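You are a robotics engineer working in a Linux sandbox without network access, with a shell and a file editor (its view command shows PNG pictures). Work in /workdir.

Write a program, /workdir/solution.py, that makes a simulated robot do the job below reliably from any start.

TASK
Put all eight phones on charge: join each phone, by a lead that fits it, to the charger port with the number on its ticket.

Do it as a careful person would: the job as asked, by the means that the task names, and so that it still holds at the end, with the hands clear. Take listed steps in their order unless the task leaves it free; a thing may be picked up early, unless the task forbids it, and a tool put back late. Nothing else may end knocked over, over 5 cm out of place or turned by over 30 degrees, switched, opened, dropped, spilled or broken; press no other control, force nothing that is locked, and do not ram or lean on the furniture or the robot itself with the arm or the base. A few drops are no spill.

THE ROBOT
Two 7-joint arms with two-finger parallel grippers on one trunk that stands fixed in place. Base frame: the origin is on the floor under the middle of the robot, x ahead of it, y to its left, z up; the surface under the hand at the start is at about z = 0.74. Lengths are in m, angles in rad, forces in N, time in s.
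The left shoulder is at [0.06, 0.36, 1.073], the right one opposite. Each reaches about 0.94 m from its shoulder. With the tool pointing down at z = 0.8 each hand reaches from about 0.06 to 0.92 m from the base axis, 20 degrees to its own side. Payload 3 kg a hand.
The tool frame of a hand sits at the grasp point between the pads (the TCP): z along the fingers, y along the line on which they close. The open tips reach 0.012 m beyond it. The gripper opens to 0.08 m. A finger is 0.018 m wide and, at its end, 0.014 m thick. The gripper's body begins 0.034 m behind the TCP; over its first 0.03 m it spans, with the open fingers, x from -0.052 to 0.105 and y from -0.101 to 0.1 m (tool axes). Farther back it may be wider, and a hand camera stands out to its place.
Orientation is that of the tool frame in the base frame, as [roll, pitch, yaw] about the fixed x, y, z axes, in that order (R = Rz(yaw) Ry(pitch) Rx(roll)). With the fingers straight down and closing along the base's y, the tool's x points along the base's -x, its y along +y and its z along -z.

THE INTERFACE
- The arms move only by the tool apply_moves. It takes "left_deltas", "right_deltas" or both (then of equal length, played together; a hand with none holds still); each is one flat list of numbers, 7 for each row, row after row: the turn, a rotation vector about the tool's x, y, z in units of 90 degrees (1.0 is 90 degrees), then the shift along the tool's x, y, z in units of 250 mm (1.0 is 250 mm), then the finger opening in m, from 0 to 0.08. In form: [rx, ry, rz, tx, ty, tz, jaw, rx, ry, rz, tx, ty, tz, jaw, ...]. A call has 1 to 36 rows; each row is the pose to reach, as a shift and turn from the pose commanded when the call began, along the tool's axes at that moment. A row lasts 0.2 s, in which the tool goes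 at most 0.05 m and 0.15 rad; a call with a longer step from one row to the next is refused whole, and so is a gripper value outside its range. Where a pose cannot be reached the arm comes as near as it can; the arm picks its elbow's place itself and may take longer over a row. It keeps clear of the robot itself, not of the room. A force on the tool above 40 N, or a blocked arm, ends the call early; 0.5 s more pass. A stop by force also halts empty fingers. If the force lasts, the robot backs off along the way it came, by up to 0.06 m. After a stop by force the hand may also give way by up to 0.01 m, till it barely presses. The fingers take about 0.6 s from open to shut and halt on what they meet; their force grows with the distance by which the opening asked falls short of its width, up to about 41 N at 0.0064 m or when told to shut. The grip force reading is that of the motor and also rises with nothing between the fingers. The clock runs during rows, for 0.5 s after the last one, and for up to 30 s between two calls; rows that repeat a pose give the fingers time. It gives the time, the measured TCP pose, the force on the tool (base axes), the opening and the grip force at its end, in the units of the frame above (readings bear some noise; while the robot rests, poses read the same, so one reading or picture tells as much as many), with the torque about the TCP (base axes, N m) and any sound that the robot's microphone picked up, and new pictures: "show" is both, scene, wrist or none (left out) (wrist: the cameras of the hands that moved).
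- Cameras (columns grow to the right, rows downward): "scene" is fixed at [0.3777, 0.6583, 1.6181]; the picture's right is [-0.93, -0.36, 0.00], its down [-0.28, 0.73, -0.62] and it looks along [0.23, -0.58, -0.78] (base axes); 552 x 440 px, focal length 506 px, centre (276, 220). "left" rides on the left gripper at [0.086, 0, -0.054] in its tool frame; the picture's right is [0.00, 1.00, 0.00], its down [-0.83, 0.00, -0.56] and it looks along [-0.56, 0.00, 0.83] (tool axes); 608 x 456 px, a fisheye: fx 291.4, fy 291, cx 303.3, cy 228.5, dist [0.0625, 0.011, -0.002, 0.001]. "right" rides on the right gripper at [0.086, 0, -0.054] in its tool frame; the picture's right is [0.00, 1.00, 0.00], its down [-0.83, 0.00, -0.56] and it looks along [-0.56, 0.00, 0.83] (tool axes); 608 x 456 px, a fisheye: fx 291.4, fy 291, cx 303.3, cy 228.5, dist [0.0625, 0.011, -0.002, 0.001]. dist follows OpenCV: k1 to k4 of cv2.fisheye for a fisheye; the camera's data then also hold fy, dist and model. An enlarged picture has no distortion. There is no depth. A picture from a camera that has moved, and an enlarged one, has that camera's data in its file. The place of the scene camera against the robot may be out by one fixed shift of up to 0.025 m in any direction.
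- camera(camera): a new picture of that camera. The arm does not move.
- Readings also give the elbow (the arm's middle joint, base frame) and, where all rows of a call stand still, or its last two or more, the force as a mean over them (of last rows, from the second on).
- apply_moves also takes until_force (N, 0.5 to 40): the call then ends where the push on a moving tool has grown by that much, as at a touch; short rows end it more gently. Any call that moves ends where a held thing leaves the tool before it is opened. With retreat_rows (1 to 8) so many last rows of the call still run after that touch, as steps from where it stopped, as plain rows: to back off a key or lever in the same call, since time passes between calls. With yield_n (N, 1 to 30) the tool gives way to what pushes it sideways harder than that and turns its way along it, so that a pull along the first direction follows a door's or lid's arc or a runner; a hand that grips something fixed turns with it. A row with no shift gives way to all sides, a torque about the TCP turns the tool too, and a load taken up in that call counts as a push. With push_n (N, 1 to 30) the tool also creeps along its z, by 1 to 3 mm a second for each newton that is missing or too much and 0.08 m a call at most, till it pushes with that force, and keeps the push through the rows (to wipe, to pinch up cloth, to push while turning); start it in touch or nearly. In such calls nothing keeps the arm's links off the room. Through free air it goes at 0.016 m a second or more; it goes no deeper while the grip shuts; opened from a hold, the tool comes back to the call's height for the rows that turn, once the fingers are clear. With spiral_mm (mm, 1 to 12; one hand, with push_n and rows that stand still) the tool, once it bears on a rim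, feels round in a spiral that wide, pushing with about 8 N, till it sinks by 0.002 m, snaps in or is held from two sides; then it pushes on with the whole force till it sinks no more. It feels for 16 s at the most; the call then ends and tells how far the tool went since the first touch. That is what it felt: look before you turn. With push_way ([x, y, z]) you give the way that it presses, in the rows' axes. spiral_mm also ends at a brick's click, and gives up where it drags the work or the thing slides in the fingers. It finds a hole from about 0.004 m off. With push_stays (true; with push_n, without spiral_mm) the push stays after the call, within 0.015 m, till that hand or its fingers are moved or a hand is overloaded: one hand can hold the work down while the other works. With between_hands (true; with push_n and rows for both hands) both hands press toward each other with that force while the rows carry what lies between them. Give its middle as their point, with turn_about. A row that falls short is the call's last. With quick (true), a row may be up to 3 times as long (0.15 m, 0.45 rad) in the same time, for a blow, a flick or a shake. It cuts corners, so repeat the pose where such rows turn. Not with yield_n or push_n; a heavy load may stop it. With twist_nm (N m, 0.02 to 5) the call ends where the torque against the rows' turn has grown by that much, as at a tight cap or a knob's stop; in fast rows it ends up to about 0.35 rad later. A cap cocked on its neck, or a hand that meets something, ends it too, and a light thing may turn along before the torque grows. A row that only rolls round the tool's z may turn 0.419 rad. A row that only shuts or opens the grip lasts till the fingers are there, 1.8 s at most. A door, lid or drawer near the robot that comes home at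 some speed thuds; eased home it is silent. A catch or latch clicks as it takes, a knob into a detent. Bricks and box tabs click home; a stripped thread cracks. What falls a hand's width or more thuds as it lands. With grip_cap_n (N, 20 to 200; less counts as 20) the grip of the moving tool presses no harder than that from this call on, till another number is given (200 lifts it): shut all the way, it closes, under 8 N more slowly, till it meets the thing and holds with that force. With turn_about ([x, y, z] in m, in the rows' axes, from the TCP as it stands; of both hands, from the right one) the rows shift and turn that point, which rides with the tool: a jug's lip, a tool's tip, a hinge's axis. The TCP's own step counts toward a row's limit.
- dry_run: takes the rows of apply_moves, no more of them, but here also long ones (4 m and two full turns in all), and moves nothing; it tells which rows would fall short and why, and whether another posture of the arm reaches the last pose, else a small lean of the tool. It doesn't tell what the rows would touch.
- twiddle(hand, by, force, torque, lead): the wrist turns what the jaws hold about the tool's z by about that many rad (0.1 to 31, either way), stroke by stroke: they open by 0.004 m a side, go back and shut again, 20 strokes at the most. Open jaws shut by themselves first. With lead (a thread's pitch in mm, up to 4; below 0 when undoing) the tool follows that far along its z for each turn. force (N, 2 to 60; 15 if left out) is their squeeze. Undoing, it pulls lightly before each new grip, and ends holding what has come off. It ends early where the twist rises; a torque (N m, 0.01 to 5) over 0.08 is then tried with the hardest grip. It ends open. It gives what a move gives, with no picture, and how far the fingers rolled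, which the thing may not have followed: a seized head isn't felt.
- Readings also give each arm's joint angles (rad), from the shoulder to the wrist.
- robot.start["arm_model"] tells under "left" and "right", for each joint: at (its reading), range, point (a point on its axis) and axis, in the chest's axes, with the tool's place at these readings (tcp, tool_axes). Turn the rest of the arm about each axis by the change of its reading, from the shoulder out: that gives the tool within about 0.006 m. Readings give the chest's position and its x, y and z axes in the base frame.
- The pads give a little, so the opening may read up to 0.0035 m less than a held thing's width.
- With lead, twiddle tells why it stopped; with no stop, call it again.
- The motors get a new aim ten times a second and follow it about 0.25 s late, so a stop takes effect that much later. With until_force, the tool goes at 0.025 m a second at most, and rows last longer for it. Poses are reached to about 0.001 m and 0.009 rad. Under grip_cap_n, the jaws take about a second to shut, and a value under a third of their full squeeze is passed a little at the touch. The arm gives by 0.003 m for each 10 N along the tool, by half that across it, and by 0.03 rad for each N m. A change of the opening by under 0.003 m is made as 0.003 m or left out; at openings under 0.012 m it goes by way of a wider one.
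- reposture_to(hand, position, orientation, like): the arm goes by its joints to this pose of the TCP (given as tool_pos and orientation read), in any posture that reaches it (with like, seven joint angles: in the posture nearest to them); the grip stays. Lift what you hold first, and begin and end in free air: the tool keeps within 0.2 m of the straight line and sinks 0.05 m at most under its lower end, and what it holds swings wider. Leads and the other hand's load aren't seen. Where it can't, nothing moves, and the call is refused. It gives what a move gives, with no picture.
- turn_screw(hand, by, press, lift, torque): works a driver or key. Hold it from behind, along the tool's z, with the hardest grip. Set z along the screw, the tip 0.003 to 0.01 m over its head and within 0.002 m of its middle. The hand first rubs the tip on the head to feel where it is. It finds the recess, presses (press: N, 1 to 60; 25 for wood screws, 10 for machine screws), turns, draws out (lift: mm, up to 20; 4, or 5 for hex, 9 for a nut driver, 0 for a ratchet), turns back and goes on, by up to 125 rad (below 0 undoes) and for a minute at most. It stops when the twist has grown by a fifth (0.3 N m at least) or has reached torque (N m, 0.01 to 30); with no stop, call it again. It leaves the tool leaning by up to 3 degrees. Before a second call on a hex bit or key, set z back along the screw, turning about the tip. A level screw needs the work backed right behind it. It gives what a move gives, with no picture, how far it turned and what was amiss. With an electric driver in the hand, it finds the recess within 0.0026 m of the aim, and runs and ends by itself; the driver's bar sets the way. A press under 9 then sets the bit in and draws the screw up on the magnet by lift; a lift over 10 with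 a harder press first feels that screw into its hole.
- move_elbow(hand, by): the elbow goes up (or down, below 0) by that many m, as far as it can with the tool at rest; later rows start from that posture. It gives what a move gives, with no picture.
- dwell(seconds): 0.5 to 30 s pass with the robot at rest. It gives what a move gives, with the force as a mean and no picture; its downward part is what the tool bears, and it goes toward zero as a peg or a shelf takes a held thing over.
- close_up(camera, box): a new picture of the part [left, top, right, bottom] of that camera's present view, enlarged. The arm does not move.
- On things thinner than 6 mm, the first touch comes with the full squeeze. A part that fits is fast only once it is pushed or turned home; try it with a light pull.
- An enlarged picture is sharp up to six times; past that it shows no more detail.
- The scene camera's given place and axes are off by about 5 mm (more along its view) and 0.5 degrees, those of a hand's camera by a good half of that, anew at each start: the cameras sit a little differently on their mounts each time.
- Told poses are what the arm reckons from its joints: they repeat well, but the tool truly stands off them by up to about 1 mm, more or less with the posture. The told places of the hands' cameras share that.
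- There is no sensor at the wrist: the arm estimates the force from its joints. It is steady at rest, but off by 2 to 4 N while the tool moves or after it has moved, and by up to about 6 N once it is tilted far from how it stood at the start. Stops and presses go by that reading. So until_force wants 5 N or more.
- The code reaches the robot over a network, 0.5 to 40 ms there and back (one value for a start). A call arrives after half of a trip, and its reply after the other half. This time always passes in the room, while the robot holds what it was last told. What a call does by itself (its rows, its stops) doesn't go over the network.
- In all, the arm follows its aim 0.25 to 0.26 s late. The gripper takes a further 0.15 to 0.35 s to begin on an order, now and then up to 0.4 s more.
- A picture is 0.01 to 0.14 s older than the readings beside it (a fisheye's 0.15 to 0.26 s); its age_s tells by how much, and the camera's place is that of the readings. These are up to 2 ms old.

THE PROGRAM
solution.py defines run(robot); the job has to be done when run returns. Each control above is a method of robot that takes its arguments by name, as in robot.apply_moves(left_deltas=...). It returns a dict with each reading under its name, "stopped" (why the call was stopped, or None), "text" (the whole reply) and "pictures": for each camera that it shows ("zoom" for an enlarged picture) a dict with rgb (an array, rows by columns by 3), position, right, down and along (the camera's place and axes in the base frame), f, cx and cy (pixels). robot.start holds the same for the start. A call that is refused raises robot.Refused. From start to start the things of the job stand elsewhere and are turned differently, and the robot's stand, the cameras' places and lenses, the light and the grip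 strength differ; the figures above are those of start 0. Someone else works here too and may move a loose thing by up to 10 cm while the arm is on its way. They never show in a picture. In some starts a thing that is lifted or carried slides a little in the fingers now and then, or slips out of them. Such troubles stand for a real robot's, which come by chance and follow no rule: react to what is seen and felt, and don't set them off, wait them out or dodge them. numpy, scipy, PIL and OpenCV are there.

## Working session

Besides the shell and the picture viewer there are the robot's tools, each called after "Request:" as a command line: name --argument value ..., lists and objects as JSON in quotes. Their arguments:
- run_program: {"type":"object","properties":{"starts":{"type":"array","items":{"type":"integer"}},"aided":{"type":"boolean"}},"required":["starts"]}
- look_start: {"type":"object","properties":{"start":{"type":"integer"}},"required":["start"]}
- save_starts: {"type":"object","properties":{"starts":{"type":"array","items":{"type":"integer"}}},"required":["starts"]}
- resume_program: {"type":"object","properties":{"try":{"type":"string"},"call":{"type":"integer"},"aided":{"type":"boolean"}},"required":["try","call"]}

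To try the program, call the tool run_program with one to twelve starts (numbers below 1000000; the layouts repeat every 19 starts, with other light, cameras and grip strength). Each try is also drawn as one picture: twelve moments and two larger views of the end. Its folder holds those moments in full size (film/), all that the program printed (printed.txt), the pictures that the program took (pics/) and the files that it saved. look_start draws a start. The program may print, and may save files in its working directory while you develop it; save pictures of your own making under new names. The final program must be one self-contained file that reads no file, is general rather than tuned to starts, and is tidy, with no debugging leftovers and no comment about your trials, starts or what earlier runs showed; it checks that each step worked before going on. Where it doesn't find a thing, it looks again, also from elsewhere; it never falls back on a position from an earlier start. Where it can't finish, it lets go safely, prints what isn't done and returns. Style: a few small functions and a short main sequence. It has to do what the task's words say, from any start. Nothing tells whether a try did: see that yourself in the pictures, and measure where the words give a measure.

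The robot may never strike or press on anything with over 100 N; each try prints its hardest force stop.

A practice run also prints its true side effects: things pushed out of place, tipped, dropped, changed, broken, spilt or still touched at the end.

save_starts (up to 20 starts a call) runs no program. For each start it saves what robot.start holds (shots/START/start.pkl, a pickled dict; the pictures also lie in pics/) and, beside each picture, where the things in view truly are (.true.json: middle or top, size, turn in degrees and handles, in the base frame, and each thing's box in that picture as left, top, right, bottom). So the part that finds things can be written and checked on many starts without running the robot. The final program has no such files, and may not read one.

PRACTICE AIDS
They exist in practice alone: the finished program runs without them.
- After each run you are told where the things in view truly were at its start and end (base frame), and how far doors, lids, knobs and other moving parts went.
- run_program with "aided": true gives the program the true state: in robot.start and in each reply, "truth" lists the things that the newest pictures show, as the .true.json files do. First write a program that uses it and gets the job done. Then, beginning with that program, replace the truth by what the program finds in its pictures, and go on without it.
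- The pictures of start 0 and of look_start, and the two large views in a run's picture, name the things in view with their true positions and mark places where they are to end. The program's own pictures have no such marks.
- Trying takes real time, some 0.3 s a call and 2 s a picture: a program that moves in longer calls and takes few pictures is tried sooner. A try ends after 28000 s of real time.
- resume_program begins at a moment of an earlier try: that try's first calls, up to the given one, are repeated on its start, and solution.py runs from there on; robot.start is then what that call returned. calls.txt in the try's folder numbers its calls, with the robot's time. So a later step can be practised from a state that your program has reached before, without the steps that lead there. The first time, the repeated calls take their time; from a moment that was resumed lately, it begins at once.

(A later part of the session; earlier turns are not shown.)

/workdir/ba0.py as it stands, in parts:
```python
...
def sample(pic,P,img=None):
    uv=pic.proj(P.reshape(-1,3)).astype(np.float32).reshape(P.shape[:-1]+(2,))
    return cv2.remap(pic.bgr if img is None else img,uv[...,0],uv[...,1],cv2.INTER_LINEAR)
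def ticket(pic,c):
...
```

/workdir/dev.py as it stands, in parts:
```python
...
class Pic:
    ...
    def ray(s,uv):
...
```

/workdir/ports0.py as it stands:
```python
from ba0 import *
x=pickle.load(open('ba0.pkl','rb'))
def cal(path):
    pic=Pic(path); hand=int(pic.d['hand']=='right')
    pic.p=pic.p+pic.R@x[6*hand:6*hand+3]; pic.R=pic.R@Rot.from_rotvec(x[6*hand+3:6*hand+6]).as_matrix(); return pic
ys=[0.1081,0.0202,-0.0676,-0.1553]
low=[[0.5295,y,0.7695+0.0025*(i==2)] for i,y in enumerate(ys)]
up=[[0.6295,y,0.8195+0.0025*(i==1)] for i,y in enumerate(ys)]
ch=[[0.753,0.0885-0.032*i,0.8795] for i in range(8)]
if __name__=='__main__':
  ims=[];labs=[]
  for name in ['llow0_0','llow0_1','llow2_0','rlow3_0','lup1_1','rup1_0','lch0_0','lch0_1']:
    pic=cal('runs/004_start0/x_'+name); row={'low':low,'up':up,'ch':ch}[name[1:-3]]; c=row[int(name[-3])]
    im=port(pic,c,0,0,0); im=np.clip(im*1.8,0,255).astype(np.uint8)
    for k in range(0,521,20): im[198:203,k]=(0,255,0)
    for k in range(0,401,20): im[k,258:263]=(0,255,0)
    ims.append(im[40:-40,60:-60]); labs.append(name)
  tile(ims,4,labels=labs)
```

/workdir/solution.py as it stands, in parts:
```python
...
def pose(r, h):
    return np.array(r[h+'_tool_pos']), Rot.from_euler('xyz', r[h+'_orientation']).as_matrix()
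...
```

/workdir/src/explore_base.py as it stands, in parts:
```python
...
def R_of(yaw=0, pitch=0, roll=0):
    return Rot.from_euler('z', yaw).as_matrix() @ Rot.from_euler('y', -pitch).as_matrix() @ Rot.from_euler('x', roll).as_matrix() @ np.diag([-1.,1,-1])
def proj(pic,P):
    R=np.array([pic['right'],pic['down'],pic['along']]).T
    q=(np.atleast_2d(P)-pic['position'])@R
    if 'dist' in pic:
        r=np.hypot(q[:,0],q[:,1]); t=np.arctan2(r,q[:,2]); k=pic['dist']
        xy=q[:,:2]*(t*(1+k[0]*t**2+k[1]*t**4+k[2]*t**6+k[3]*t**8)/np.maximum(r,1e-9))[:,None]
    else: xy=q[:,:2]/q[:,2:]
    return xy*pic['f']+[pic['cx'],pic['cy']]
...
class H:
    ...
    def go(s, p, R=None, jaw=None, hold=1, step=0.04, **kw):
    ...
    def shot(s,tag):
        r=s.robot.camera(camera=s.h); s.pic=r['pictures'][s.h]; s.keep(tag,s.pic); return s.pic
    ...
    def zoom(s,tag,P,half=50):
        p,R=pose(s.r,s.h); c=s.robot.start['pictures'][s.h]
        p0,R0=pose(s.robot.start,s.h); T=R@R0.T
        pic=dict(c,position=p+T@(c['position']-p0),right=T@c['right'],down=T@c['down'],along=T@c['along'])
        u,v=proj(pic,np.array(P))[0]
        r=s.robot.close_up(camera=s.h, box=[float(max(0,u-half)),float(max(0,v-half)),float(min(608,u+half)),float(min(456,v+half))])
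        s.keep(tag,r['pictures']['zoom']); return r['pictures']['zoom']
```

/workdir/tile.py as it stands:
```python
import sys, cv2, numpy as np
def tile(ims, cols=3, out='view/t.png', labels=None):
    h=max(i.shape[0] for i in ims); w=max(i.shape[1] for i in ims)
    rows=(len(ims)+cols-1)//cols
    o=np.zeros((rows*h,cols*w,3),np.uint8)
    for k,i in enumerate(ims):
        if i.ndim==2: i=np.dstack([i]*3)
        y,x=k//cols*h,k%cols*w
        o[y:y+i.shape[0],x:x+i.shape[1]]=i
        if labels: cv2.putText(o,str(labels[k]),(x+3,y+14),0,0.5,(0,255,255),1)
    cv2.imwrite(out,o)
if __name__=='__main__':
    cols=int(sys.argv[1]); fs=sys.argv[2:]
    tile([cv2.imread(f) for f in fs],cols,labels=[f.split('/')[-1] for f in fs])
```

View /workdir/view/t.png

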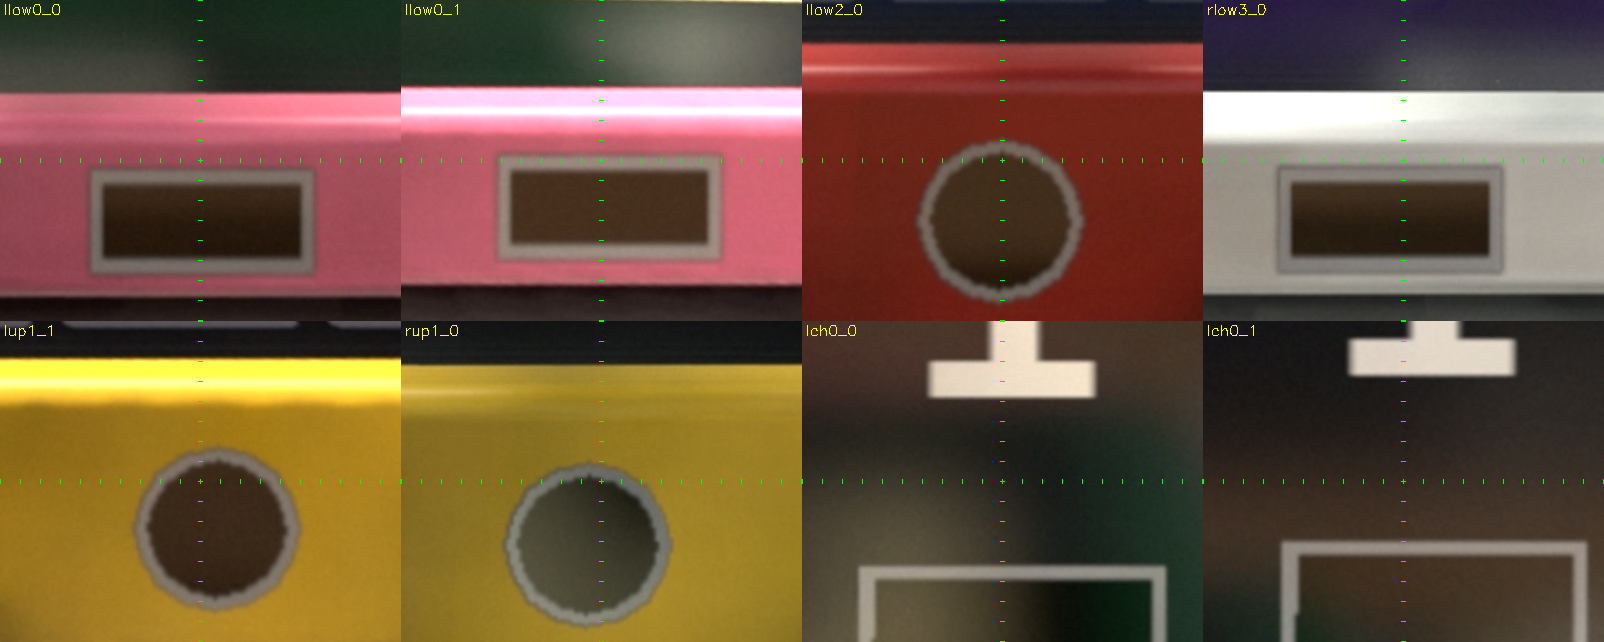

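```bash
cd /workdir; cat > ports1.py <<'EOF'
from ports0 import *
SZ={'C':(0.0099,0.0037),'R':(0.0069,0.0069),'A':(0.0139,0.0063)}
def find(pic,c,kind):
    res=0.0001; gy=np.arange(-160,161)*res; gz=np.arange(-160,161)*res
    P=np.stack([np.full((321,321),c[0]),c[1]-gy[None,:]+0*gz[:,None],c[2]-gz[:,None]+0*gy],-1)
    g=np.log(sample(pic,P).min(-1).astype(np.float32)+15)
    w,h=SZ[kind]; a=np.arange(-90,91)*res; Y,Z=np.meshgrid(a,a)
    if kind=='R': d=np.hypot(Y,Z)-w/2; hor=abs(Y)>abs(Z)
    else: d=np.maximum(abs(Y)-w/2,abs(Z)-h/2); hor=abs(Y)-w/2>abs(Z)-h/2
    k=d/0.0003*np.exp(-0.5*(d/0.0003)**2)
    S=1
    for m in (hor&(Y>0),hor&(Y<0),~hor&(Z>0),~hor&(Z<0)):
        kk=k*m; kk=np.maximum(kk,0)/np.maximum(kk,0).sum()+np.minimum(kk,0)/np.maximum(-kk,0).sum()
        S=S*np.maximum(cv2.matchTemplate(g,kk.astype(np.float32),cv2.TM_CCORR),0)**0.25
    i,j=np.unravel_index(S.argmax(),S.shape)
    sub=lambda a,b,c:0.5*(a-c)/(a-2*b+c)
    di=sub(*S[i-1:i+2,j]); dj=sub(*S[i,j-1:j+2])
    return np.array([c[0],c[1]-(j+dj-70)*res,c[2]-(i+di-70)*res]),S.max()
if __name__=='__main__':
  for nm,row,kinds,dz in (('low',low,'CCRC',-0.003),('up',up,'CRCC',-0.003),('ch',ch,'A'*8,-0.007)):
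    for i,c in enumerate(row):
        c=np.array(c)+[0,0,dz]; rays=[]
        for f in sorted(glob.glob(f'runs/004_start0/x_?{nm}{i}_?.json')):
            pic=cal(f[:-5]); X,s=find(pic,c,kinds[i]); print('   ',f[-14:],X,round(s,2)); rays.append((pic,pic.proj(X)[0]))
        if rays: print(nm,i,tri(rays))
EOF
python3 ports1.py
```

```text
    x_llow0_0.json [0.5295 0.108  0.7664] 0.95
    x_llow0_1.json [0.5295 0.1077 0.7672] 0.85
low 0 (array([0.527 , 0.1081, 0.7681]), [2.1, 1.9])
    x_llow1_0.json [0.5295 0.0205 0.7661] 0.77
    x_llow1_1.json [0.5295 0.019  0.7672] 0.7
    x_rlow1_0.json [0.5295 0.0205 0.7664] 0.85
    x_rlow1_1.json [0.5295 0.0212 0.7671] 0.77
low 1 (array([0.5244, 0.0203, 0.7693]), [3.1, 1.7, 1.8, 2.3])
    x_llow2_0.json [ 0.5295 -0.0675  0.769 ] 0.6
    x_llow2_1.json [ 0.5295 -0.0683  0.7697] 0.53
    x_rlow2_0.json [ 0.5295 -0.0679  0.769 ] 0.64
    x_rlow2_1.json [ 0.5295 -0.0664  0.7696] 0.65
low 2 (array([ 0.5252, -0.0676,  0.7714]), [0.9, 1.8, 4.1, 1.9])
    x_rlow3_0.json [ 0.5295 -0.1546  0.7665] 1.02
    x_rlow3_1.json [ 0.5295 -0.1544  0.7673] 0.98
low 3 (array([ 0.5272, -0.1549,  0.7681]), [2.5, 2.3])
    /x_lup0_0.json [0.6295 0.1078 0.8158] 0.51
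    /x_lup0_1.json [0.6295 0.1074 0.817 ] 0.75
up 0 (array([0.626 , 0.108 , 0.8182]), [3.6, 3.4])
    /x_lup1_0.json [0.6295 0.0202 0.8187] 0.5
    /x_lup1_1.json [0.6295 0.0194 0.8196] 0.65
    /x_rup1_0.json [0.6295 0.0209 0.8188] 0.47
    /x_rup1_1.json [0.6295 0.0214 0.8196] 0.68
up 1 (array([0.6247, 0.0204, 0.8217]), [3.7, 0.3, 4.4, 1.0])
    /x_lup2_0.json [ 0.6295 -0.0676  0.816 ] 0.62
    /x_lup2_1.json [ 0.6295 -0.0685  0.8173] 0.81
    /x_rup2_0.json [ 0.6295 -0.0674  0.8163] 0.6
    /x_rup2_1.json [ 0.6295 -0.0665  0.8169] 1.05
up 2 (array([ 0.6245, -0.0676,  0.8192]), [3.2, 2.8, 1.0, 0.9])
    /x_rup3_0.json [ 0.6295 -0.1549  0.8164] 0.68
    /x_rup3_1.json [ 0.6295 -0.1543  0.8172] 0.76
up 3 (array([ 0.6254, -0.1552,  0.8189]), [1.3, 1.2])
    /x_lch0_0.json [0.753  0.088  0.8716] 0.68
    /x_lch0_1.json [0.753  0.0869 0.8729] 0.58
ch 0 (array([0.7473, 0.0881, 0.8753]), [1.9, 1.7])
    /x_lch2_0.json [0.753  0.0244 0.8718] 0.48
    /x_lch2_1.json [0.753  0.0232 0.8729] 0.47
ch 2 (array([0.747 , 0.0244, 0.8755]), [1.0, 0.9])
    /x_rch3_0.json [ 0.753  -0.0074  0.872 ] 0.38
    /x_rch3_1.json [ 0.753  -0.0056  0.8726] 0.56
ch 3 (array([ 0.7458, -0.0073,  0.8762]), [2.7, 2.5])
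    /x_lch4_0.json [ 0.753  -0.0395  0.8718] 0.47
    /x_lch4_1.json [ 0.753  -0.0411  0.873 ] 0.6
ch 4 (array([ 0.7452, -0.0395,  0.8765]), [0.6, 0.6])
    /x_rch5_0.json [ 0.753  -0.0711  0.8725] 0.44
    /x_rch5_1.json [ 0.753  -0.0698  0.8727] 0.67
ch 5 (array([ 0.7483, -0.071 ,  0.8751]), [2.8, 2.6])
    /x_rch7_0.json [ 0.753  -0.1348  0.8719] 0.69
    /x_rch7_1.json [ 0.753  -0.1338  0.8725] 0.58
ch 7 (array([ 0.7483, -0.1348,  0.8746]), [0.5, 0.5])
```

```bash
cd /workdir; cat src/explore_base.py - > solution.py <<'EOF'
def run(robot):
    L=H(robot,'left'); Rr=H(robot,'right')
    Rr.go([0.45,-0.45,1.1])
    yaw=np.radians(-14); d=np.array([np.cos(yaw),np.sin(yaw),0])
    P=np.array([0.578,0.262,0.7527])-0.001*d
    L.go(P+[0,0,0.04],R_of(yaw),jaw=0.026,hold=2); L.shot('a')
    L.go(P,step=0.01,hold=2); L.zoom('b',P+[0,0,-0.009],50)
    L.go(P,jaw=0,hold=4); L.zoom('c',P+[0,0,-0.009],50)
    L.go(P+[0,0,0.025],step=0.01,hold=2);  L.zoom('d',P+[0,0,0.025-0.009],50)
    port=np.array([0.525,0.1081,0.769])
    T=port+[-0.0215,0,0.0092]
    L.go([0.47,0.2,0.79],R_of(0),step=0.02)
    L.go(T+[-0.012,0,0],step=0.02,hold=2); L.shot('e'); L.zoom('f',port-[0.01,0,0],50)
    robot.camera(camera='scene')
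    L.go(T+[-0.003,0,0],step=0.02,hold=2); L.zoom('g',port-[0.01,0,0],50)
    L.go(T+[0.010,0,0],step=0.002,hold=0,until_force=6); L.zoom('h',port-[0.01,0,0],50)
    r=L.go(L.p,hold=3,push_n=20,push_way=[-1,0,0],spiral_mm=3); print(r['text'])
    L.zoom('i',port-[0.01,0,0],50)
    r=L.go(L.p,hold=10,push_n=28,push_way=[-1,0,0]); print(r['text'])
    L.zoom('j',port-[0.01,0,0],50)
    L.go(L.p,jaw=0.02,hold=3); L.zoom('k',port-[0.01,0,0],50)
    L.go(L.p+[0,0,0.05],step=0.02); L.shot('l')
    L.go([0.6,0.28,1.0],R_of(0,-0.2),jaw=0.08); L.shot('m')
EOF
```

```text
(no output)
```

Request:
run_program --starts '[0]'

```text
start 0: the program ran to its end; ended at 40 s after 28 calls; force stops 0; side effects: none; picture: runs/005_start0/film.png
truly, at the start (base frame, m): short white lead middle [0.493, 0.303, 0.742]; white usb a plug middle [0.651, 0.277, 0.744], turned -104.0 degrees; white usb c plug middle [0.578, 0.262, 0.743], turned -104.0 degrees; short white lead middle [0.606, -0.263, 0.743]; white usb a plug middle [0.757, -0.306, 0.744], turned -107.0 degrees; white usb c plug middle [0.684, -0.316, 0.743], turned -107.0 degrees; short black lead middle [0.517, 0.392, 0.742]; black usb a plug middle [0.677, 0.391, 0.744], turned -95.0 degrees; black round plug middle [0.609, 0.365, 0.745], turned -95.0 degrees; short white lead middle [0.598, -0.329, 0.742]; white usb a plug middle [0.75, -0.38, 0.744], turned -113.0 degrees; white usb c plug middle [0.676, -0.383, 0.743], turned -113.0 degrees; short white lead middle [0.629, 0.41, 0.743]; white usb a plug middle [0.777, 0.359, 0.744], turned -109.0 degrees; white usb c plug middle [0.704, 0.351, 0.743], turned -109.0 degrees; short black lead middle [0.481, -0.249, 0.742]
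truly, at the end (base frame, m): short white lead middle [0.473, 0.222, 0.745]; white usb a plug middle [0.651, 0.277, 0.744], turned -104.0 degrees; white usb c plug middle [0.511, 0.107, 0.769], turned -90.0 degrees; short white lead middle [0.606, -0.263, 0.743]; white usb a plug middle [0.757, -0.306, 0.744], turned -107.0 degrees; white usb c plug middle [0.684, -0.316, 0.743], turned -107.0 degrees; short black lead middle [0.517, 0.392, 0.742]; black usb a plug middle [0.677, 0.391, 0.744], turned -95.0 degrees; black round plug middle [0.609, 0.365, 0.745], turned -95.0 degrees; short white lead middle [0.598, -0.329, 0.742]; white usb a plug middle [0.75, -0.38, 0.744], turned -113.0 degrees; white usb c plug middle [0.676, -0.383, 0.743], turned -113.0 degrees; short white lead middle [0.629, 0.41, 0.743]; white usb a plug middle [0.777, 0.359, 0.744], turned -109.0 degrees; white usb c plug middle [0.704, 0.351, 0.743], turned -109.0 degrees; short black lead middle [0.481, -0.249, 0.742]
s: [0.5148, 0.1075, 0.7799]
left_orientation: [-3.133, -0.024, 3.133]
left_force: [-1.1, 1.2, 0.2]
left_mean force: [-7.49, 0.08, 0.03]
left_torque: [-0.15, 0.12, -0.26]
left_width: 0.0107
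left_gripper_force: 41.1
left_joint angles: [0.438, 0.478, 0.059, 2.29, -0.023, 0.391, 0.504]
left_elbow: [0.2561, 0.263, 1.3159]
right_tool_pos: [0.4497, -0.4498, 1.1002]
right_orientation: [-3.142, -0.002, -3.14]
right_force: [1.5, -0.8, -0.4]
right_mean force: [1.47, -0.4, -0.55]
right_torque: [0.04, 0.38, -0.01]
right_width: 0.08
right_gripper_force: 0.2
right_joint angles: [-0.044, -0.482, -0.164, 2.475, -0.084, 1.147, -0.157]
right_elbow: [-0.015, -0.37, 1.3911]
left joints allow a turn about the tool's z of: [4.887, -2.269]
the left tool went since the first touch: [0.0092, -0.0002, 0.0022]
chest position: [-0.0001, -0.0, 1.0731]
chest axes: [[1.0, 0.0, 0.0], [0.0, 1.0, 0.0], [0.0, 0.0, 1.0]]
heard: snap
stopped in row 4 (left hand): it sank and bears again, or is held from two sides; the commanded pose is now the measured one
33.9 left [0.5157, 0.1071, 0.7798] [-3.138, -0.042, 3.133] F [-28.0, 4.3, 10.0] w 0.0107 41.0 q [0.433, 0.487, 0.065, 2.271, -0.017, 0.422, 0.497] None []
time: 33.9
left_tool_pos: [0.5157, 0.1071, 0.7798]
left_orientation: [-3.138, -0.042, 3.133]
left_force: [-28.0, 4.3, 10.0]
left_mean force: [-25.79, 4.25, 9.21]
left_torque: [-0.07, 0.4, 0.02]
left_width: 0.0107
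left_gripper_force: 41.0
left_joint angles: [0.433, 0.487, 0.065, 2.271, -0.017, 0.422, 0.497]
left_elbow: [0.2582, 0.2629, 1.3141]
right_tool_pos: [0.4489, -0.4498, 1.1006]
right_orientation: [-3.142, 0.0, -3.14]
right_force: [1.5, -0.8, -0.3]
right_mean force: [1.45, -0.81, -0.35]
right_torque: [0.05, 0.37, 0.0]
right_width: 0.08
right_gripper_force: 0.1
right_joint angles: [-0.044, -0.482, -0.164, 2.475, -0.084, 1.147, -0.157]
right_elbow: [-0.015, -0.37, 1.3911]
left joints allow a turn about the tool's z of: [4.887, -2.269]
chest position: [-0.0009, 0.0001, 1.0729]
chest axes: [[1.0, 0.0, 0.0008], [0.0, 1.0, 0.0], [-0.0008, 0.0, 1.0]]
36.1 left [0.516, 0.1074, 0.78] [-3.138, -0.044, 3.133] F [-3.1, 1.2, 3.0] w 0.0159 0.1 q [0.433, 0.485, 0.065, 2.271, -0.017, 0.424, 0.497] None []
37.5 left [0.5241, 0.1074, 0.8295] [-3.136, -0.025, 3.133] F [0.9, -0.3, -0.1] w 0.0197 0.1 q [0.428, 0.368, 0.065, 2.283, -0.016, 0.51, 0.494] None []
39.6 left [0.6047, 0.2813, 1.0006] [-3.135, -0.182, 3.14] F [0.8, -1.3, 0.0] w 0.0795 0.1 q [0.169, 0.18, -0.037, 1.993, 0.04, 1.148, 0.11] None []
```

```bash
cd /workdir; grep -E '^[0-9]' runs/005_start0/printed.txt | sed 's/ q \[[^]]*\]//' | cut -c1-330; python3 - <<'EOF'
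import cv2
from tile import tile
P='runs/005_start0/x_'
t=['b','c','d','f','g','h','i','j','k','e','l','m']
tile([cv2.resize(cv2.imread(P+k+'.png'),None,fx=0.7,fy=0.7,interpolation=cv2.INTER_AREA) for k in t],4,labels=t)
EOF
```

```text
1.5 right [0.4493, -0.45, 1.1002] [-3.142, 0.0, -3.14] F [1.5, -0.7, -0.2] w 0.08 0.1 None []
4.3 left [0.5775, 0.2616, 0.793] [3.141, -0.004, 2.894] F [-0.1, -0.5, 0.6] w 0.0261 0.1 None []
6.2 left [0.5779, 0.2619, 0.7554] [-3.138, -0.002, 2.892] F [0.1, 0.8, 4.4] w 0.0261 0.0 None []
8.2 left [0.5778, 0.2606, 0.7551] [-3.135, 0.0, 2.899] F [-0.4, -2.5, 4.8] w 0.0107 40.7 None []
9.8 left [0.5775, 0.2614, 0.7773] [-3.138, -0.002, 2.901] F [0.4, -0.1, -0.3] w 0.0107 41.5 None []
11.9 left [0.4703, 0.1997, 0.7904] [3.14, 0.002, 3.138] F [1.3, -0.7, -0.9] w 0.0107 40.5 None []
13.8 left [0.4919, 0.1075, 0.7782] [3.14, 0.002, 3.138] F [0.9, 0.2, -0.1] w 0.0107 40.4 None []
15.0 left [0.5009, 0.1075, 0.7783] [3.14, 0.002, 3.137] F [0.1, -0.1, -0.4] w 0.0107 41.1 None []
16.7 left [0.5053, 0.1077, 0.7776] [3.14, 0.002, 3.138] F [-0.5, -0.4, -0.4] w 0.0107 41.0 stopped in row 6 (left hand): the force on the tool changed by as much as was asked; the commanded pose now lies on the row's line, as far along as the tool got ["stopped in row 6 (left hand): the force on the tool changed by as much as wa
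31.1 left [0.5148, 0.1075, 0.7799] [-3.133, -0.024, 3.133] F [-1.1, 1.2, 0.2] w 0.0107 41.1 stopped in row 4 (left hand): it sank and bears again, or is held from two sides; the commanded pose is now the measured one ['the left tool went since the first touch: [0.0092, -0.0002, 0.0022]', 'heard: snap', 'stopped in row 4 (left ha
33.9 left [0.5157, 0.1071, 0.7798] [-3.138, -0.042, 3.133] F [-28.0, 4.3, 10.0] w 0.0107 41.0 None []
36.1 left [0.516, 0.1074, 0.78] [-3.138, -0.044, 3.133] F [-3.1, 1.2, 3.0] w 0.0159 0.1 None []
37.5 left [0.5241, 0.1074, 0.8295] [-3.136, -0.025, 3.133] F [0.9, -0.3, -0.1] w 0.0197 0.1 None []
39.6 left [0.6047, 0.2813, 1.0006] [-3.135, -0.182, 3.14] F [0.8, -1.3, 0.0] w 0.0795 0.1 None []
```

View /workdir/view/t.png

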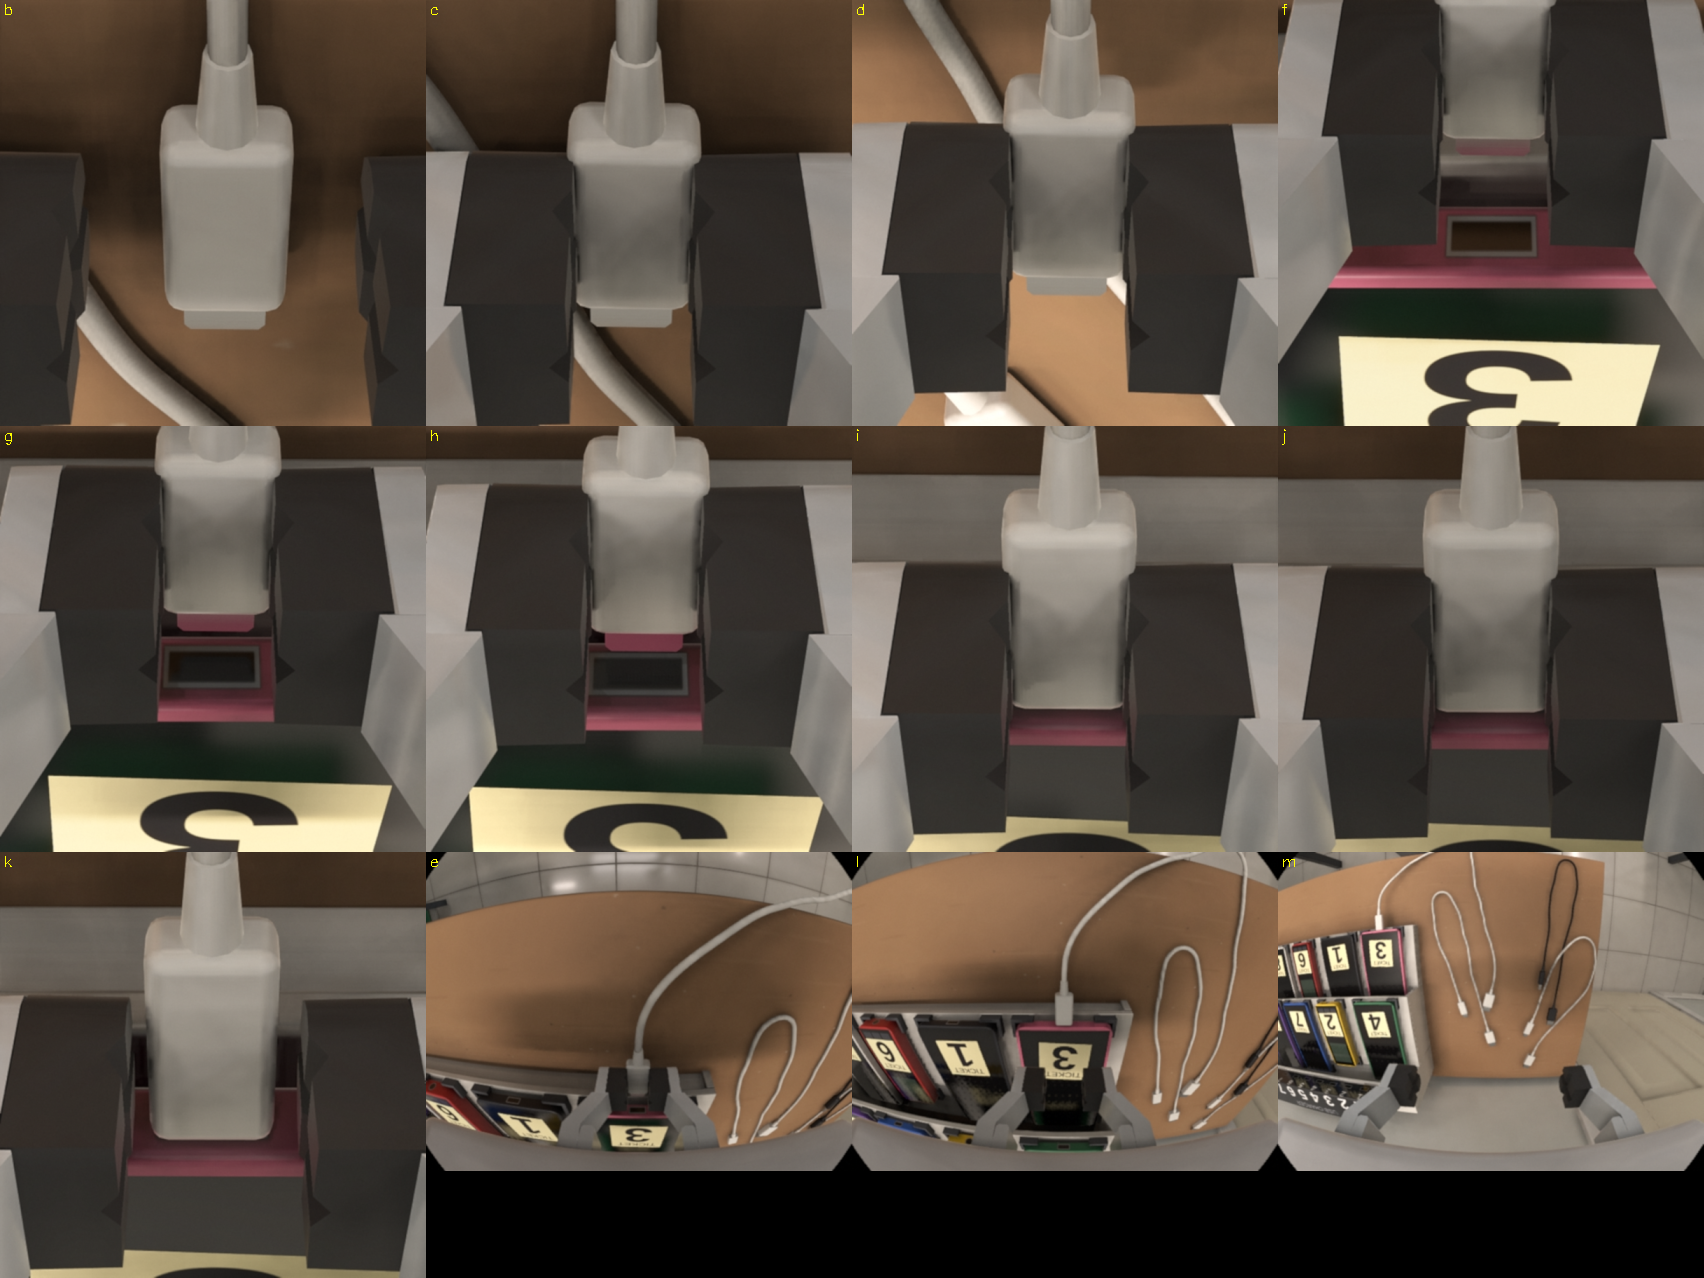

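```bash
cd /workdir; python3 - <<'EOF'
from dev import *
for run,a,b in (('003','li','pinkb'),('003','lg','P2'),('003','la','A1'),('003','la','C1'),('003','lb','R1'),('003','ra','R2'),('005','e','f')):
    A=Pic(f'runs/{run}_start0/x_{a}'); B=Pic(f'runs/{run}_start0/x_{b}')
    A.R=np.eye(3);B.R=np.eye(3);A.p=B.p=np.zeros(3)
    u,v=np.meshgrid(np.arange(608),np.arange(608)); d=B.ray(np.c_[u.ravel(),v.ravel()])
    uv=A.proj(d).astype(np.float32).reshape(608,608,2)
    w=cv2.remap(A.bgr,uv[...,0],uv[...,1],cv2.INTER_CUBIC)
    g=lambda i,s:cv2.GaussianBlur(cv2.cvtColor(i,6).astype(np.float32),(0,0),s)
    cc,M=cv2.findTransformECC(g(w,1),g(B.bgr,5),np.eye(2,3,dtype=np.float32),cv2.MOTION_AFFINE)
    c=np.array([304,304,1]); print(a,b,round(cc,3),(M@c-c[:2]),M[:,:2].ravel(),B.f[0]/291.4, B.bgr.shape)
EOF
cat > ortho0.py <<'EOF'
from dev import *
import sys
def ortho(pic,z,res=0.002):
    x=np.arange(0.95,0.25,-res); y=np.arange(0.62,-0.62,-res)
    P=np.stack([x[:,None]+0*y,y[None]+0*x[:,None],np.full((len(x),len(y)),z)],-1)
    uv=pic.proj(P.reshape(-1,3)).astype(np.float32).reshape(P.shape[:-1]+(2,))
    im=cv2.remap(pic.bgr,uv[...,0],uv[...,1],cv2.INTER_LINEAR)
    for xx in np.arange(0.3,0.95,0.1): cv2.line(im,(0,int((0.95-xx)/res)),(8,int((0.95-xx)/res)),(0,255,0),1)
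    return im
ids=[1,2,3,4,9,11,12,15,18]
tile([ortho(Pic(f'shots/{i}/pics/000_scene'),0.74,0.0022) for i in ids],3,labels=ids)
EOF
python3 ortho0.py
```

```text
li pinkb 0.991 [0.3644 1.2158] [0.9954 0.0002 0.001  0.9964] 4.926218256691833 (608, 608, 3)
lg P2 0.98 [-0.8563  3.0206] [ 1.0031 -0.001  -0.0048  0.9923] 4.633150308853809 (608, 608, 3)
la A1 0.986 [-0.199   2.1672] [ 0.987  -0.0019 -0.0166  0.9866] 6.6431022649279345 (608, 608, 3)
la C1 0.983 [-1.3938  1.2159] [1.001  0.0011 0.0152 0.9987] 5.822923816060398 (608, 608, 3)
lb R1 0.977 [1.3143 3.5734] [0.9894 0.0028 0.0164 1.0043] 6.161290322580646 (608, 608, 3)
ra R2 0.98 [-0.2726  2.6421] [0.9957 0.     0.0124 1.0008] 5.586479066575155 (608, 608, 3)
e f 0.989 [0.7762 2.158 ] [0.9986 0.0006 0.0021 0.9949] 5.01063829787234 (608, 608, 3)
```

View /workdir/view/t.png

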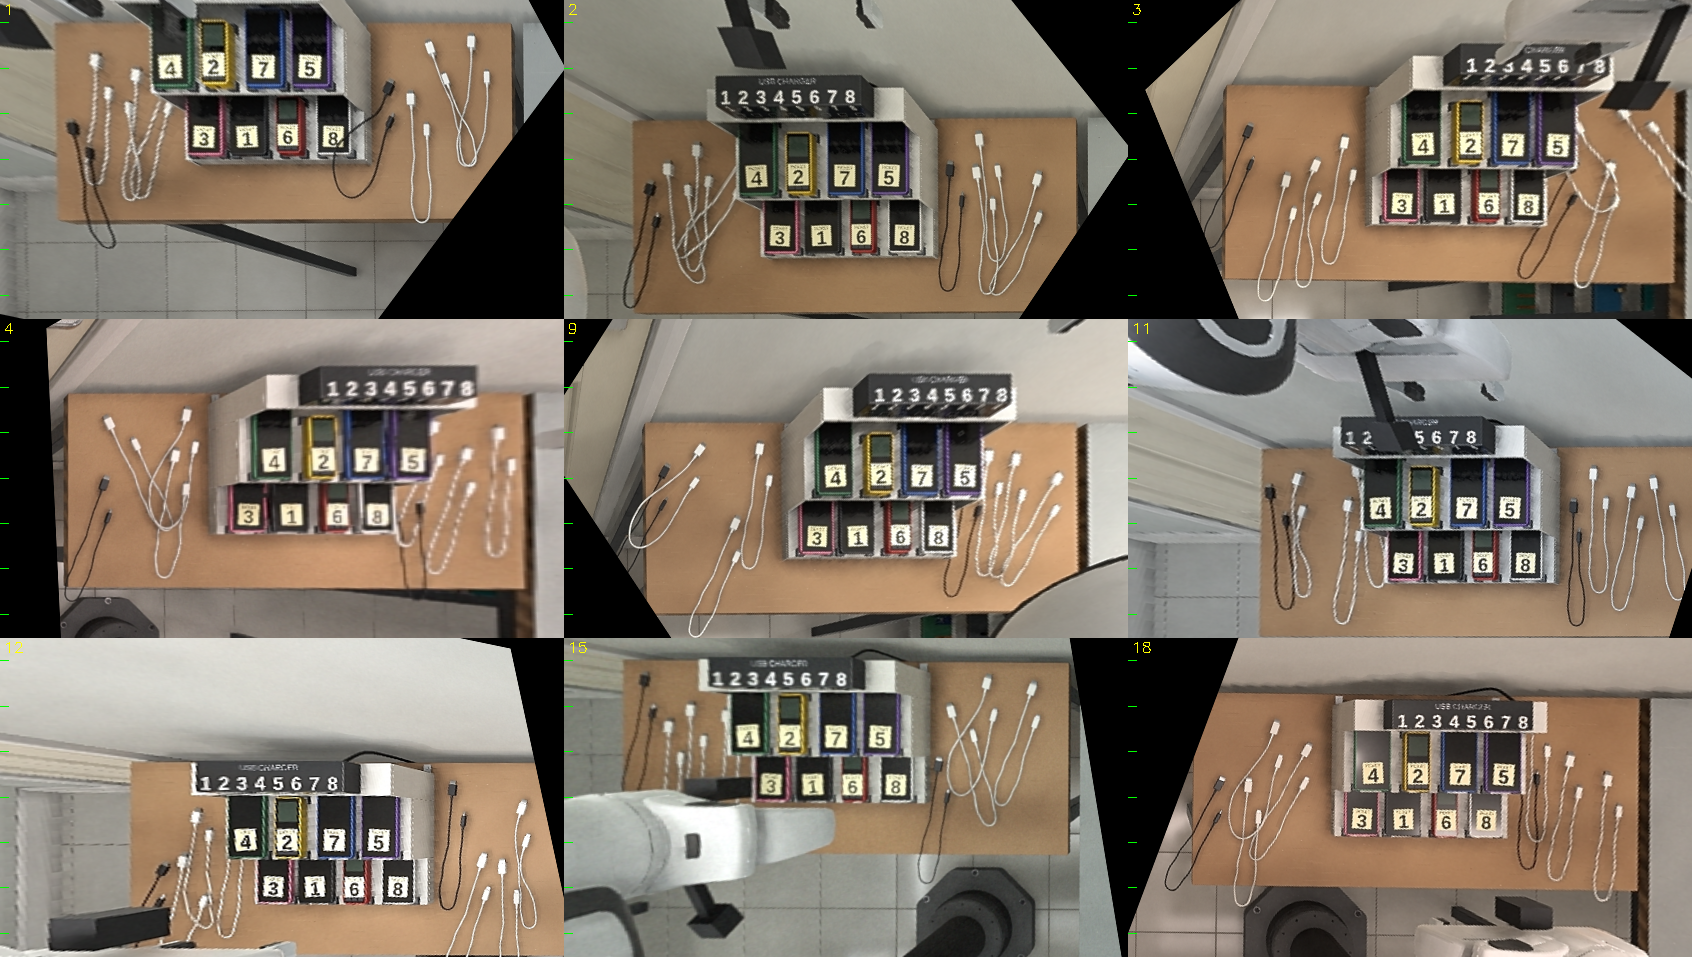

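```bash
cd /workdir; df -h . | tail -1; cat > src/a_core.py <<'EOF'
"""Put eight phones on charge: join each one to the charger port that its ticket names."""
import numpy as np
import cv2
from scipy import ndimage, sparse
from scipy.optimize import least_squares, linear_sum_assignment
from scipy.sparse.csgraph import dijkstra
from scipy.spatial.transform import Rotation

UP = np.array([0.0, 0.0, 1.0])
TABLE_Z = 0.74
FINGER_TIP = 0.012      # how far the fingers reach beyond the TCP


class Failed(Exception):
    """A step did not work."""


# ---------------------------------------------------------------- geometry

def turn(yaw=0.0, pitch=0.0, roll=0.0):
    """Axes of a thing that heads along yaw, with its nose raised by pitch."""
    return Rotation.from_euler('xyz', [roll, -pitch, yaw]).as_matrix()


def tool_axes(yaw=0.0, pitch=0.0, roll=0.0):
    """Fingers down, camera looking along yaw; pitch leans the finger tips that way."""
    return turn(yaw, pitch, roll) @ np.diag([-1.0, 1.0, -1.0])


def wrap(angle):
    return (angle + np.pi) % (2 * np.pi) - np.pi


def plane(origin, down, across, rows, cols):
    """A grid of points in space: origin + rows * down + cols * across."""
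    return (np.asarray(origin) + np.multiply.outer(rows, down)[:, None]
            + np.multiply.outer(cols, across)[None])


def span(half, step):
    n = round(half / step)
    return np.arange(-n, n + 1) * step


def peak(score):
    """Row and column of the highest score, to a fraction of a cell."""
    index = np.unravel_index(np.argmax(score), score.shape)
    place = np.array(index, float)
    for axis, i in enumerate(index):
        if 0 < i < score.shape[axis] - 1:
            a, b, c = np.moveaxis(score, axis, -1)[index[:axis] + index[axis + 1:]][i - 1:i + 2]
            place[axis] += 0.5 * (a - c) / min(a - 2 * b + c, -1e-9)
    return place


# ---------------------------------------------------------------- cameras and arms

class View:
    """An enlarged (pinhole) picture of a hand's camera, with the mount's error taken out."""

    def __init__(self, picture, mount_error):
        self.rgb = np.ascontiguousarray(picture['rgb'])
        self.f = float(picture['f'])
        self.centre = np.array([picture['cx'], picture['cy']]) - 0.5
        self.told_pos, self.told_axes = camera_pose(picture)
        self.correct(mount_error)

    def correct(self, mount_error):
        self.pos = self.told_pos + self.told_axes @ mount_error[:3]
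        self.axes = self.told_axes @ Rotation.from_rotvec(mount_error[3:]).as_matrix()

    def project(self, points):
        local = (points - self.pos) @ self.axes
        return local[..., :2] / np.maximum(local[..., 2:], 1e-6) * self.f + self.centre

    def sees(self, points, margin=0):
        pixels = self.project(points)
        return np.all((pixels >= margin) & (pixels <= np.array(self.rgb.shape[1::-1]) - 1 - margin), axis=-1)

    def sample(self, grid):
        """The colours seen at a grid of points in space."""
        pixels = self.project(grid).astype(np.float32)
        return cv2.remap(self.rgb, pixels[..., 0], pixels[..., 1], cv2.INTER_LINEAR,
                         borderMode=cv2.BORDER_REPLICATE).astype(np.float32)


def camera_pose(picture):
    axes = np.array([picture['right'], picture['down'], picture['along']], float).T
    return np.array(picture['position'], float), Rotation.from_matrix(axes).as_matrix()


class Arm:
    """One arm with its gripper and camera. Poses are in the base frame."""

    def __init__(self, robot, name):
        self.robot, self.name = robot, name
        self.side = 1 if name == 'left' else -1
        self.read(robot.start)
        self.jaw = 0.08
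        self.lens = robot.start['pictures'][name]
        pos, axes = camera_pose(self.lens)
        self.mount_pos, self.mount_axes = self.axes.T @ (pos - self.pos), self.axes.T @ axes
        self.mount_error = np.zeros(6)

    def read(self, reply):
        self.reply = reply
        self.pos = np.array(reply[self.name + '_tool_pos'], float)
        self.axes = Rotation.from_euler('xyz', reply[self.name + '_orientation']).as_matrix()
        self.force = np.array(reply[self.name + '_force'], float)
        self.width = reply[self.name + '_width']
        return reply

    def play(self, rows, **options):
        """Run rows of (turn, shift), given in base axes from the present pose."""
        flat = [[*(self.axes.T @ spin / (np.pi / 2)), *(self.axes.T @ shift / 0.25), self.jaw] for spin, shift in rows]
        return self.read(self.robot.apply_moves(**{self.name + '_deltas': np.ravel(flat).tolist()}, **options))

    def shift(self, by, spin=np.zeros(3), step=0.04, rest=0, **options):
        """Go straight by a shift and a turn, at most step m a row; rest rows stand still at the end."""
        by = np.asarray(by, float)
        count = int(max(np.linalg.norm(by) / step, np.linalg.norm(spin) / 0.13)) + 1
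        parts = (count + rest - 1) // 36 + 1
        for part in range(parts):
            n = -(-count // parts)
            shares = [(i + 1) / n / parts for i in range(n)] + [1 / parts] * (rest if part == parts - 1 else 0)
            reply = self.play([(spin * s, by * s) for s in shares[:36]], **options)
            if reply['stopped']:
                break
        return reply

    def move(self, pos, axes=None, **options):
        spin = np.zeros(3) if axes is None else Rotation.from_matrix(axes @ self.axes.T).as_rotvec()
        return self.shift(pos - self.pos, spin, **options)

    def grip(self, opening):
        self.jaw = float(opening)
        return self.shift(np.zeros(3), rest=3)

    def pixels(self, points):
        """Where points lie in the hand camera's present fisheye view."""
        local = (points - self.pos - self.axes @ self.mount_pos) @ (self.axes @ self.mount_axes)
        radius = np.maximum(np.hypot(local[:, 0], local[:, 1]), 1e-9)
        angle = np.arctan2(radius, local[:, 2])
        bent = angle * np.polyval([*self.lens['dist'][::-1], 1.0], angle ** 2)
        return local[:, :2] * (bent / radius)[:, None] * self.lens['f'] + [self.lens['cx'], self.lens['cy']]

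    def look(self, points, margin=0.0):
        """An enlarged picture that takes in these points, with a margin in m round them."""
        corners = margin * np.vstack([np.eye(3), -np.eye(3)])
        pixels = self.pixels((np.reshape(points, (-1, 1, 3)) + corners).reshape(-1, 3))
        size = np.array(self.lens['rgb'].shape[1::-1])
        low = np.clip(pixels.min(0), 0, size - 40)
        high = np.clip(pixels.max(0), low + 40, size)
        reply = self.robot.close_up(camera=self.name, box=[*low.tolist(), *high.tolist()])
        return View(reply['pictures']['zoom'], self.mount_error)

EOF
cat > src/b_rack.py <<'EOF'

# ---------------------------------------------------------------- the rack

# Rack frame: origin on the table under the middle of the lower row of phone ports, x into the ports.
SLOTS = np.array([[x, y, z] for x, z in ((0.0, 0.024), (0.1, 0.074)) for y in (0.132, 0.044, -0.044, -0.132)])
TICKET_AT = np.array([0.0365, 0.0, 0.0115])     # from a slot's floor under the port
TICKET_HALF = np.array([0.0212, 0.0202])


def ticket_colour(rgb):
    """High on the pale yellow of a ticket."""
    pale = np.minimum(rgb[..., 0], rgb[..., 1])
    return pale * np.clip((pale - rgb[..., 2]) / (0.12 * pale + 1) + 0.3, 0.2, 1) * np.clip(rgb[..., 2] / (0.5 * pale + 1), 0, 1)


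def find_rack(view):
    """The rack's origin and yaw, roughly, from the two rows of tickets; None if they don't show."""
    step = 0.003
    xs, ys = np.arange(0.2, 0.95, step), np.arange(-0.55, 0.55, step)
    tickets = SLOTS + TICKET_AT
    maps = {}
    for z in set(tickets[:, 2]):
        grid = plane([0, 0, TABLE_Z + z], [1, 0, 0], [0, 1, 0], xs, ys)
        colour = ticket_colour(view.sample(grid)) * view.sees(grid)
        maps[z] = np.sqrt(np.maximum(cv2.blur(colour, (13, 13)) - cv2.blur(colour, (21, 21)), 0))
    best = (0, None, None)
    for yaw in span(0.3, 0.03):
        total = sum(ndimage.shift(maps[z], -(turn(yaw) @ [x, y, 0])[:2] / step, order=0) for x, y, z in tickets)
        if total.max() > best[0]:
            row, col = peak(total)
            best = (total.max(), np.array([xs[0] + row * step, ys[0] + col * step, TABLE_Z]), yaw)
    return best


def ticket_corners(view, middle, yaw):
    """The corners of the ticket near middle, on the level of middle; None if it isn't plainly seen."""
    step, axes = 0.0005, turn(yaw)
    grid = plane(middle, axes[:, 0], axes[:, 1], span(0.04, step), span(0.04, step))
    colour = ticket_colour(view.sample(grid))
    paper = colour > 0.6 * np.percentile(colour[50:110, 50:110], 80)
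    labels, _ = ndimage.label(ndimage.binary_opening(ndimage.binary_fill_holes(paper), iterations=5))
    if not labels[80, 80]:
        return None
    box = cv2.boxPoints(cv2.minAreaRect(np.argwhere(labels == labels[80, 80]).astype(np.float32)))
    lines, offsets = [], span(4, 0.25)
    for a, b in zip(box, np.roll(box, -1, 0)):
        out = np.array([b[1] - a[1], a[0] - b[0]]) / np.linalg.norm(b - a)
        out *= np.sign(out @ (a - box.mean(0)))
        strip = plane(a, b - a, out, np.linspace(0.1, 0.9, 30), offsets)
        drop = -np.gradient(ndimage.map_coordinates(colour, strip.transpose(2, 0, 1), order=1), axis=1)
        drop = np.maximum(drop - 0.4 * drop.max(1, keepdims=True), 0) + 1e-9
        edge = strip[:, len(offsets) // 2] + np.outer(drop @ offsets / drop.sum(1), out)
        dx, dy, x, y = cv2.fitLine(edge.astype(np.float32), cv2.DIST_HUBER, 0.3, 0.01, 0.01).ravel()
        lines.append([-dy, dx, dy * x - dx * y])
    crossings = np.cross(lines, np.roll(lines, -1, 0))
    local = (crossings[:, :2] / crossings[:, 2:] - 80) * step
    local = local[np.argsort(np.arctan2(*(local - local.mean(0)).T[::-1]))]
    corners = middle + local @ axes[:, :2].T
    sides = np.linalg.norm(local - np.roll(local, 1, 0), axis=1)
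    return corners if np.all(abs(sides - 0.0415) < 0.004) and view.sees(corners, 3).all() else None

EOF
cat > src/dev_log.py <<'EOF'

# ================= development only
import pickle, json, time
np.set_printoptions(precision=4, suppress=True, linewidth=170)
LOG = []
_zooms = [0]
_vinit = View.__init__
def _vi(self, picture, mount_error):
    _vinit(self, picture, mount_error); self.index = _zooms[0]; _zooms[0] += 1
View.__init__ = _vi
View.__getstate__ = lambda self: {k: v for k, v in self.__dict__.items() if k != 'rgb'}
def note(tag, *data):
    LOG.append((tag,) + data)
def dump():
    class P(pickle.Pickler):
        def persistent_id(self, o):
            if isinstance(o, View): return ('view', {k: v for k, v in o.__dict__.items() if k != 'rgb'})
            if type(o).__module__ == View.__module__ and hasattr(o, '__dict__') and not isinstance(o, type):
                return ('obj', type(o).__name__, {k: v for k, v in o.__dict__.items() if k not in ('robot', 'lens', 'reply')})
    with open('log.pkl', 'wb') as f: P(f).dump(LOG)
EOF
cat > src/x_survey.py <<'EOF'

def run(robot):
    try: survey(robot)
    finally: dump()

def survey(robot):
    arms = [Arm(robot, 'left'), Arm(robot, 'right')]
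    L, R = arms
    R.move(np.array([0.42, -0.45, 1.1]), tool_axes())
    L.move(np.array([0.48, 0.0, 1.12]), tool_axes(0, -0.15), rest=1)
    v = L.look([[0.35, 0.3, 0.78], [0.35, -0.38, 0.78], [0.8, 0.3, 0.8], [0.8, -0.38, 0.8]])
    score, origin, yaw = find_rack(v); note('rack', v, score, origin, yaw)
    print('rack', score, origin, yaw)
    tickets = origin + (SLOTS + TICKET_AT) @ turn(yaw).T
    for arm, other in ((L, R), (R, L)):
        s = arm.side
        other.move(np.array([0.42, -s * 0.45, 1.1]), tool_axes())
        for x, y, z, yw, pitch, roll in [(0.08, 0.04, 0.24, 0, 0, 0), (0.06, 0.04, 0.22, -1.1, 0, 0), (0.06, 0.04, 0.22, 0, 0, 0.35), (0.06, 0.0, 0.22, 1.0, 0, 0), (0.03, 0.1, 0.17, 0, 0.2, 0), (0.06, 0.1, 0.2, 0, -0.25, -0.3)]:
            r = arm.move(origin + [x, s * y, z], tool_axes(s * yw, pitch, s * roll), rest=2)
            v = arm.look(tickets, 0.03); note('cal', arm.name, v, arm.pos, arm.axes, arm.mount_pos, arm.mount_axes)
            print(arm.name, arm.pos - origin, r['stopped'], r[arm.name + '_joint angles'], sum(ticket_corners(v, t, yaw) is not None for t in tickets))
        # ports
        for tag, P in (('low', [0, s * 0.132, 0.029]), ('low', [0, s * 0.044, 0.029]), ('up', [0.1, s * 0.044, 0.079]), ('up', [0.1, s * 0.132, 0.079]), ('ch', [0.222, s * 0.08, 0.136])):
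            r = arm.move(origin + P + [-0.05, 0, 0.025], tool_axes(), rest=2)
            v = arm.look(origin + P, 0.025 if tag != 'ch' else 0.045); note('port', arm.name, v, tag, P)
            print(arm.name, tag, arm.pos - origin - P, r['stopped'])
        arm.move(arm.pos + [-0.05, 0, 0.1], tool_axes())
        for y in (0.27, 0.40):
            r = arm.move(origin + [0.07, s * y, 0.25], tool_axes(0, -0.35), rest=2)
            print(arm.name, arm.pos - origin, r['stopped'], r[arm.name + '_joint angles'])
            vs = []
            for x0, x1 in ((-0.2, 0.05), (0.05, 0.3)):
                for y0, y1 in ((0.1, 0.32), (0.32, 0.54)):
                    vs.append(arm.look(origin + [[x, s * yy, 0] for x in (x0, x1) for yy in (y0, y1)], 0.004))
            note('pano', arm.name, vs)
        arm.move(np.array([0.42, s * 0.45, 1.1]), tool_axes())
EOF
cat src/a_core.py src/b_rack.py src/dev_log.py src/x_survey.py > solution.py
```

```text
/dev/vda        252G  1.5G   80G   2% /
```

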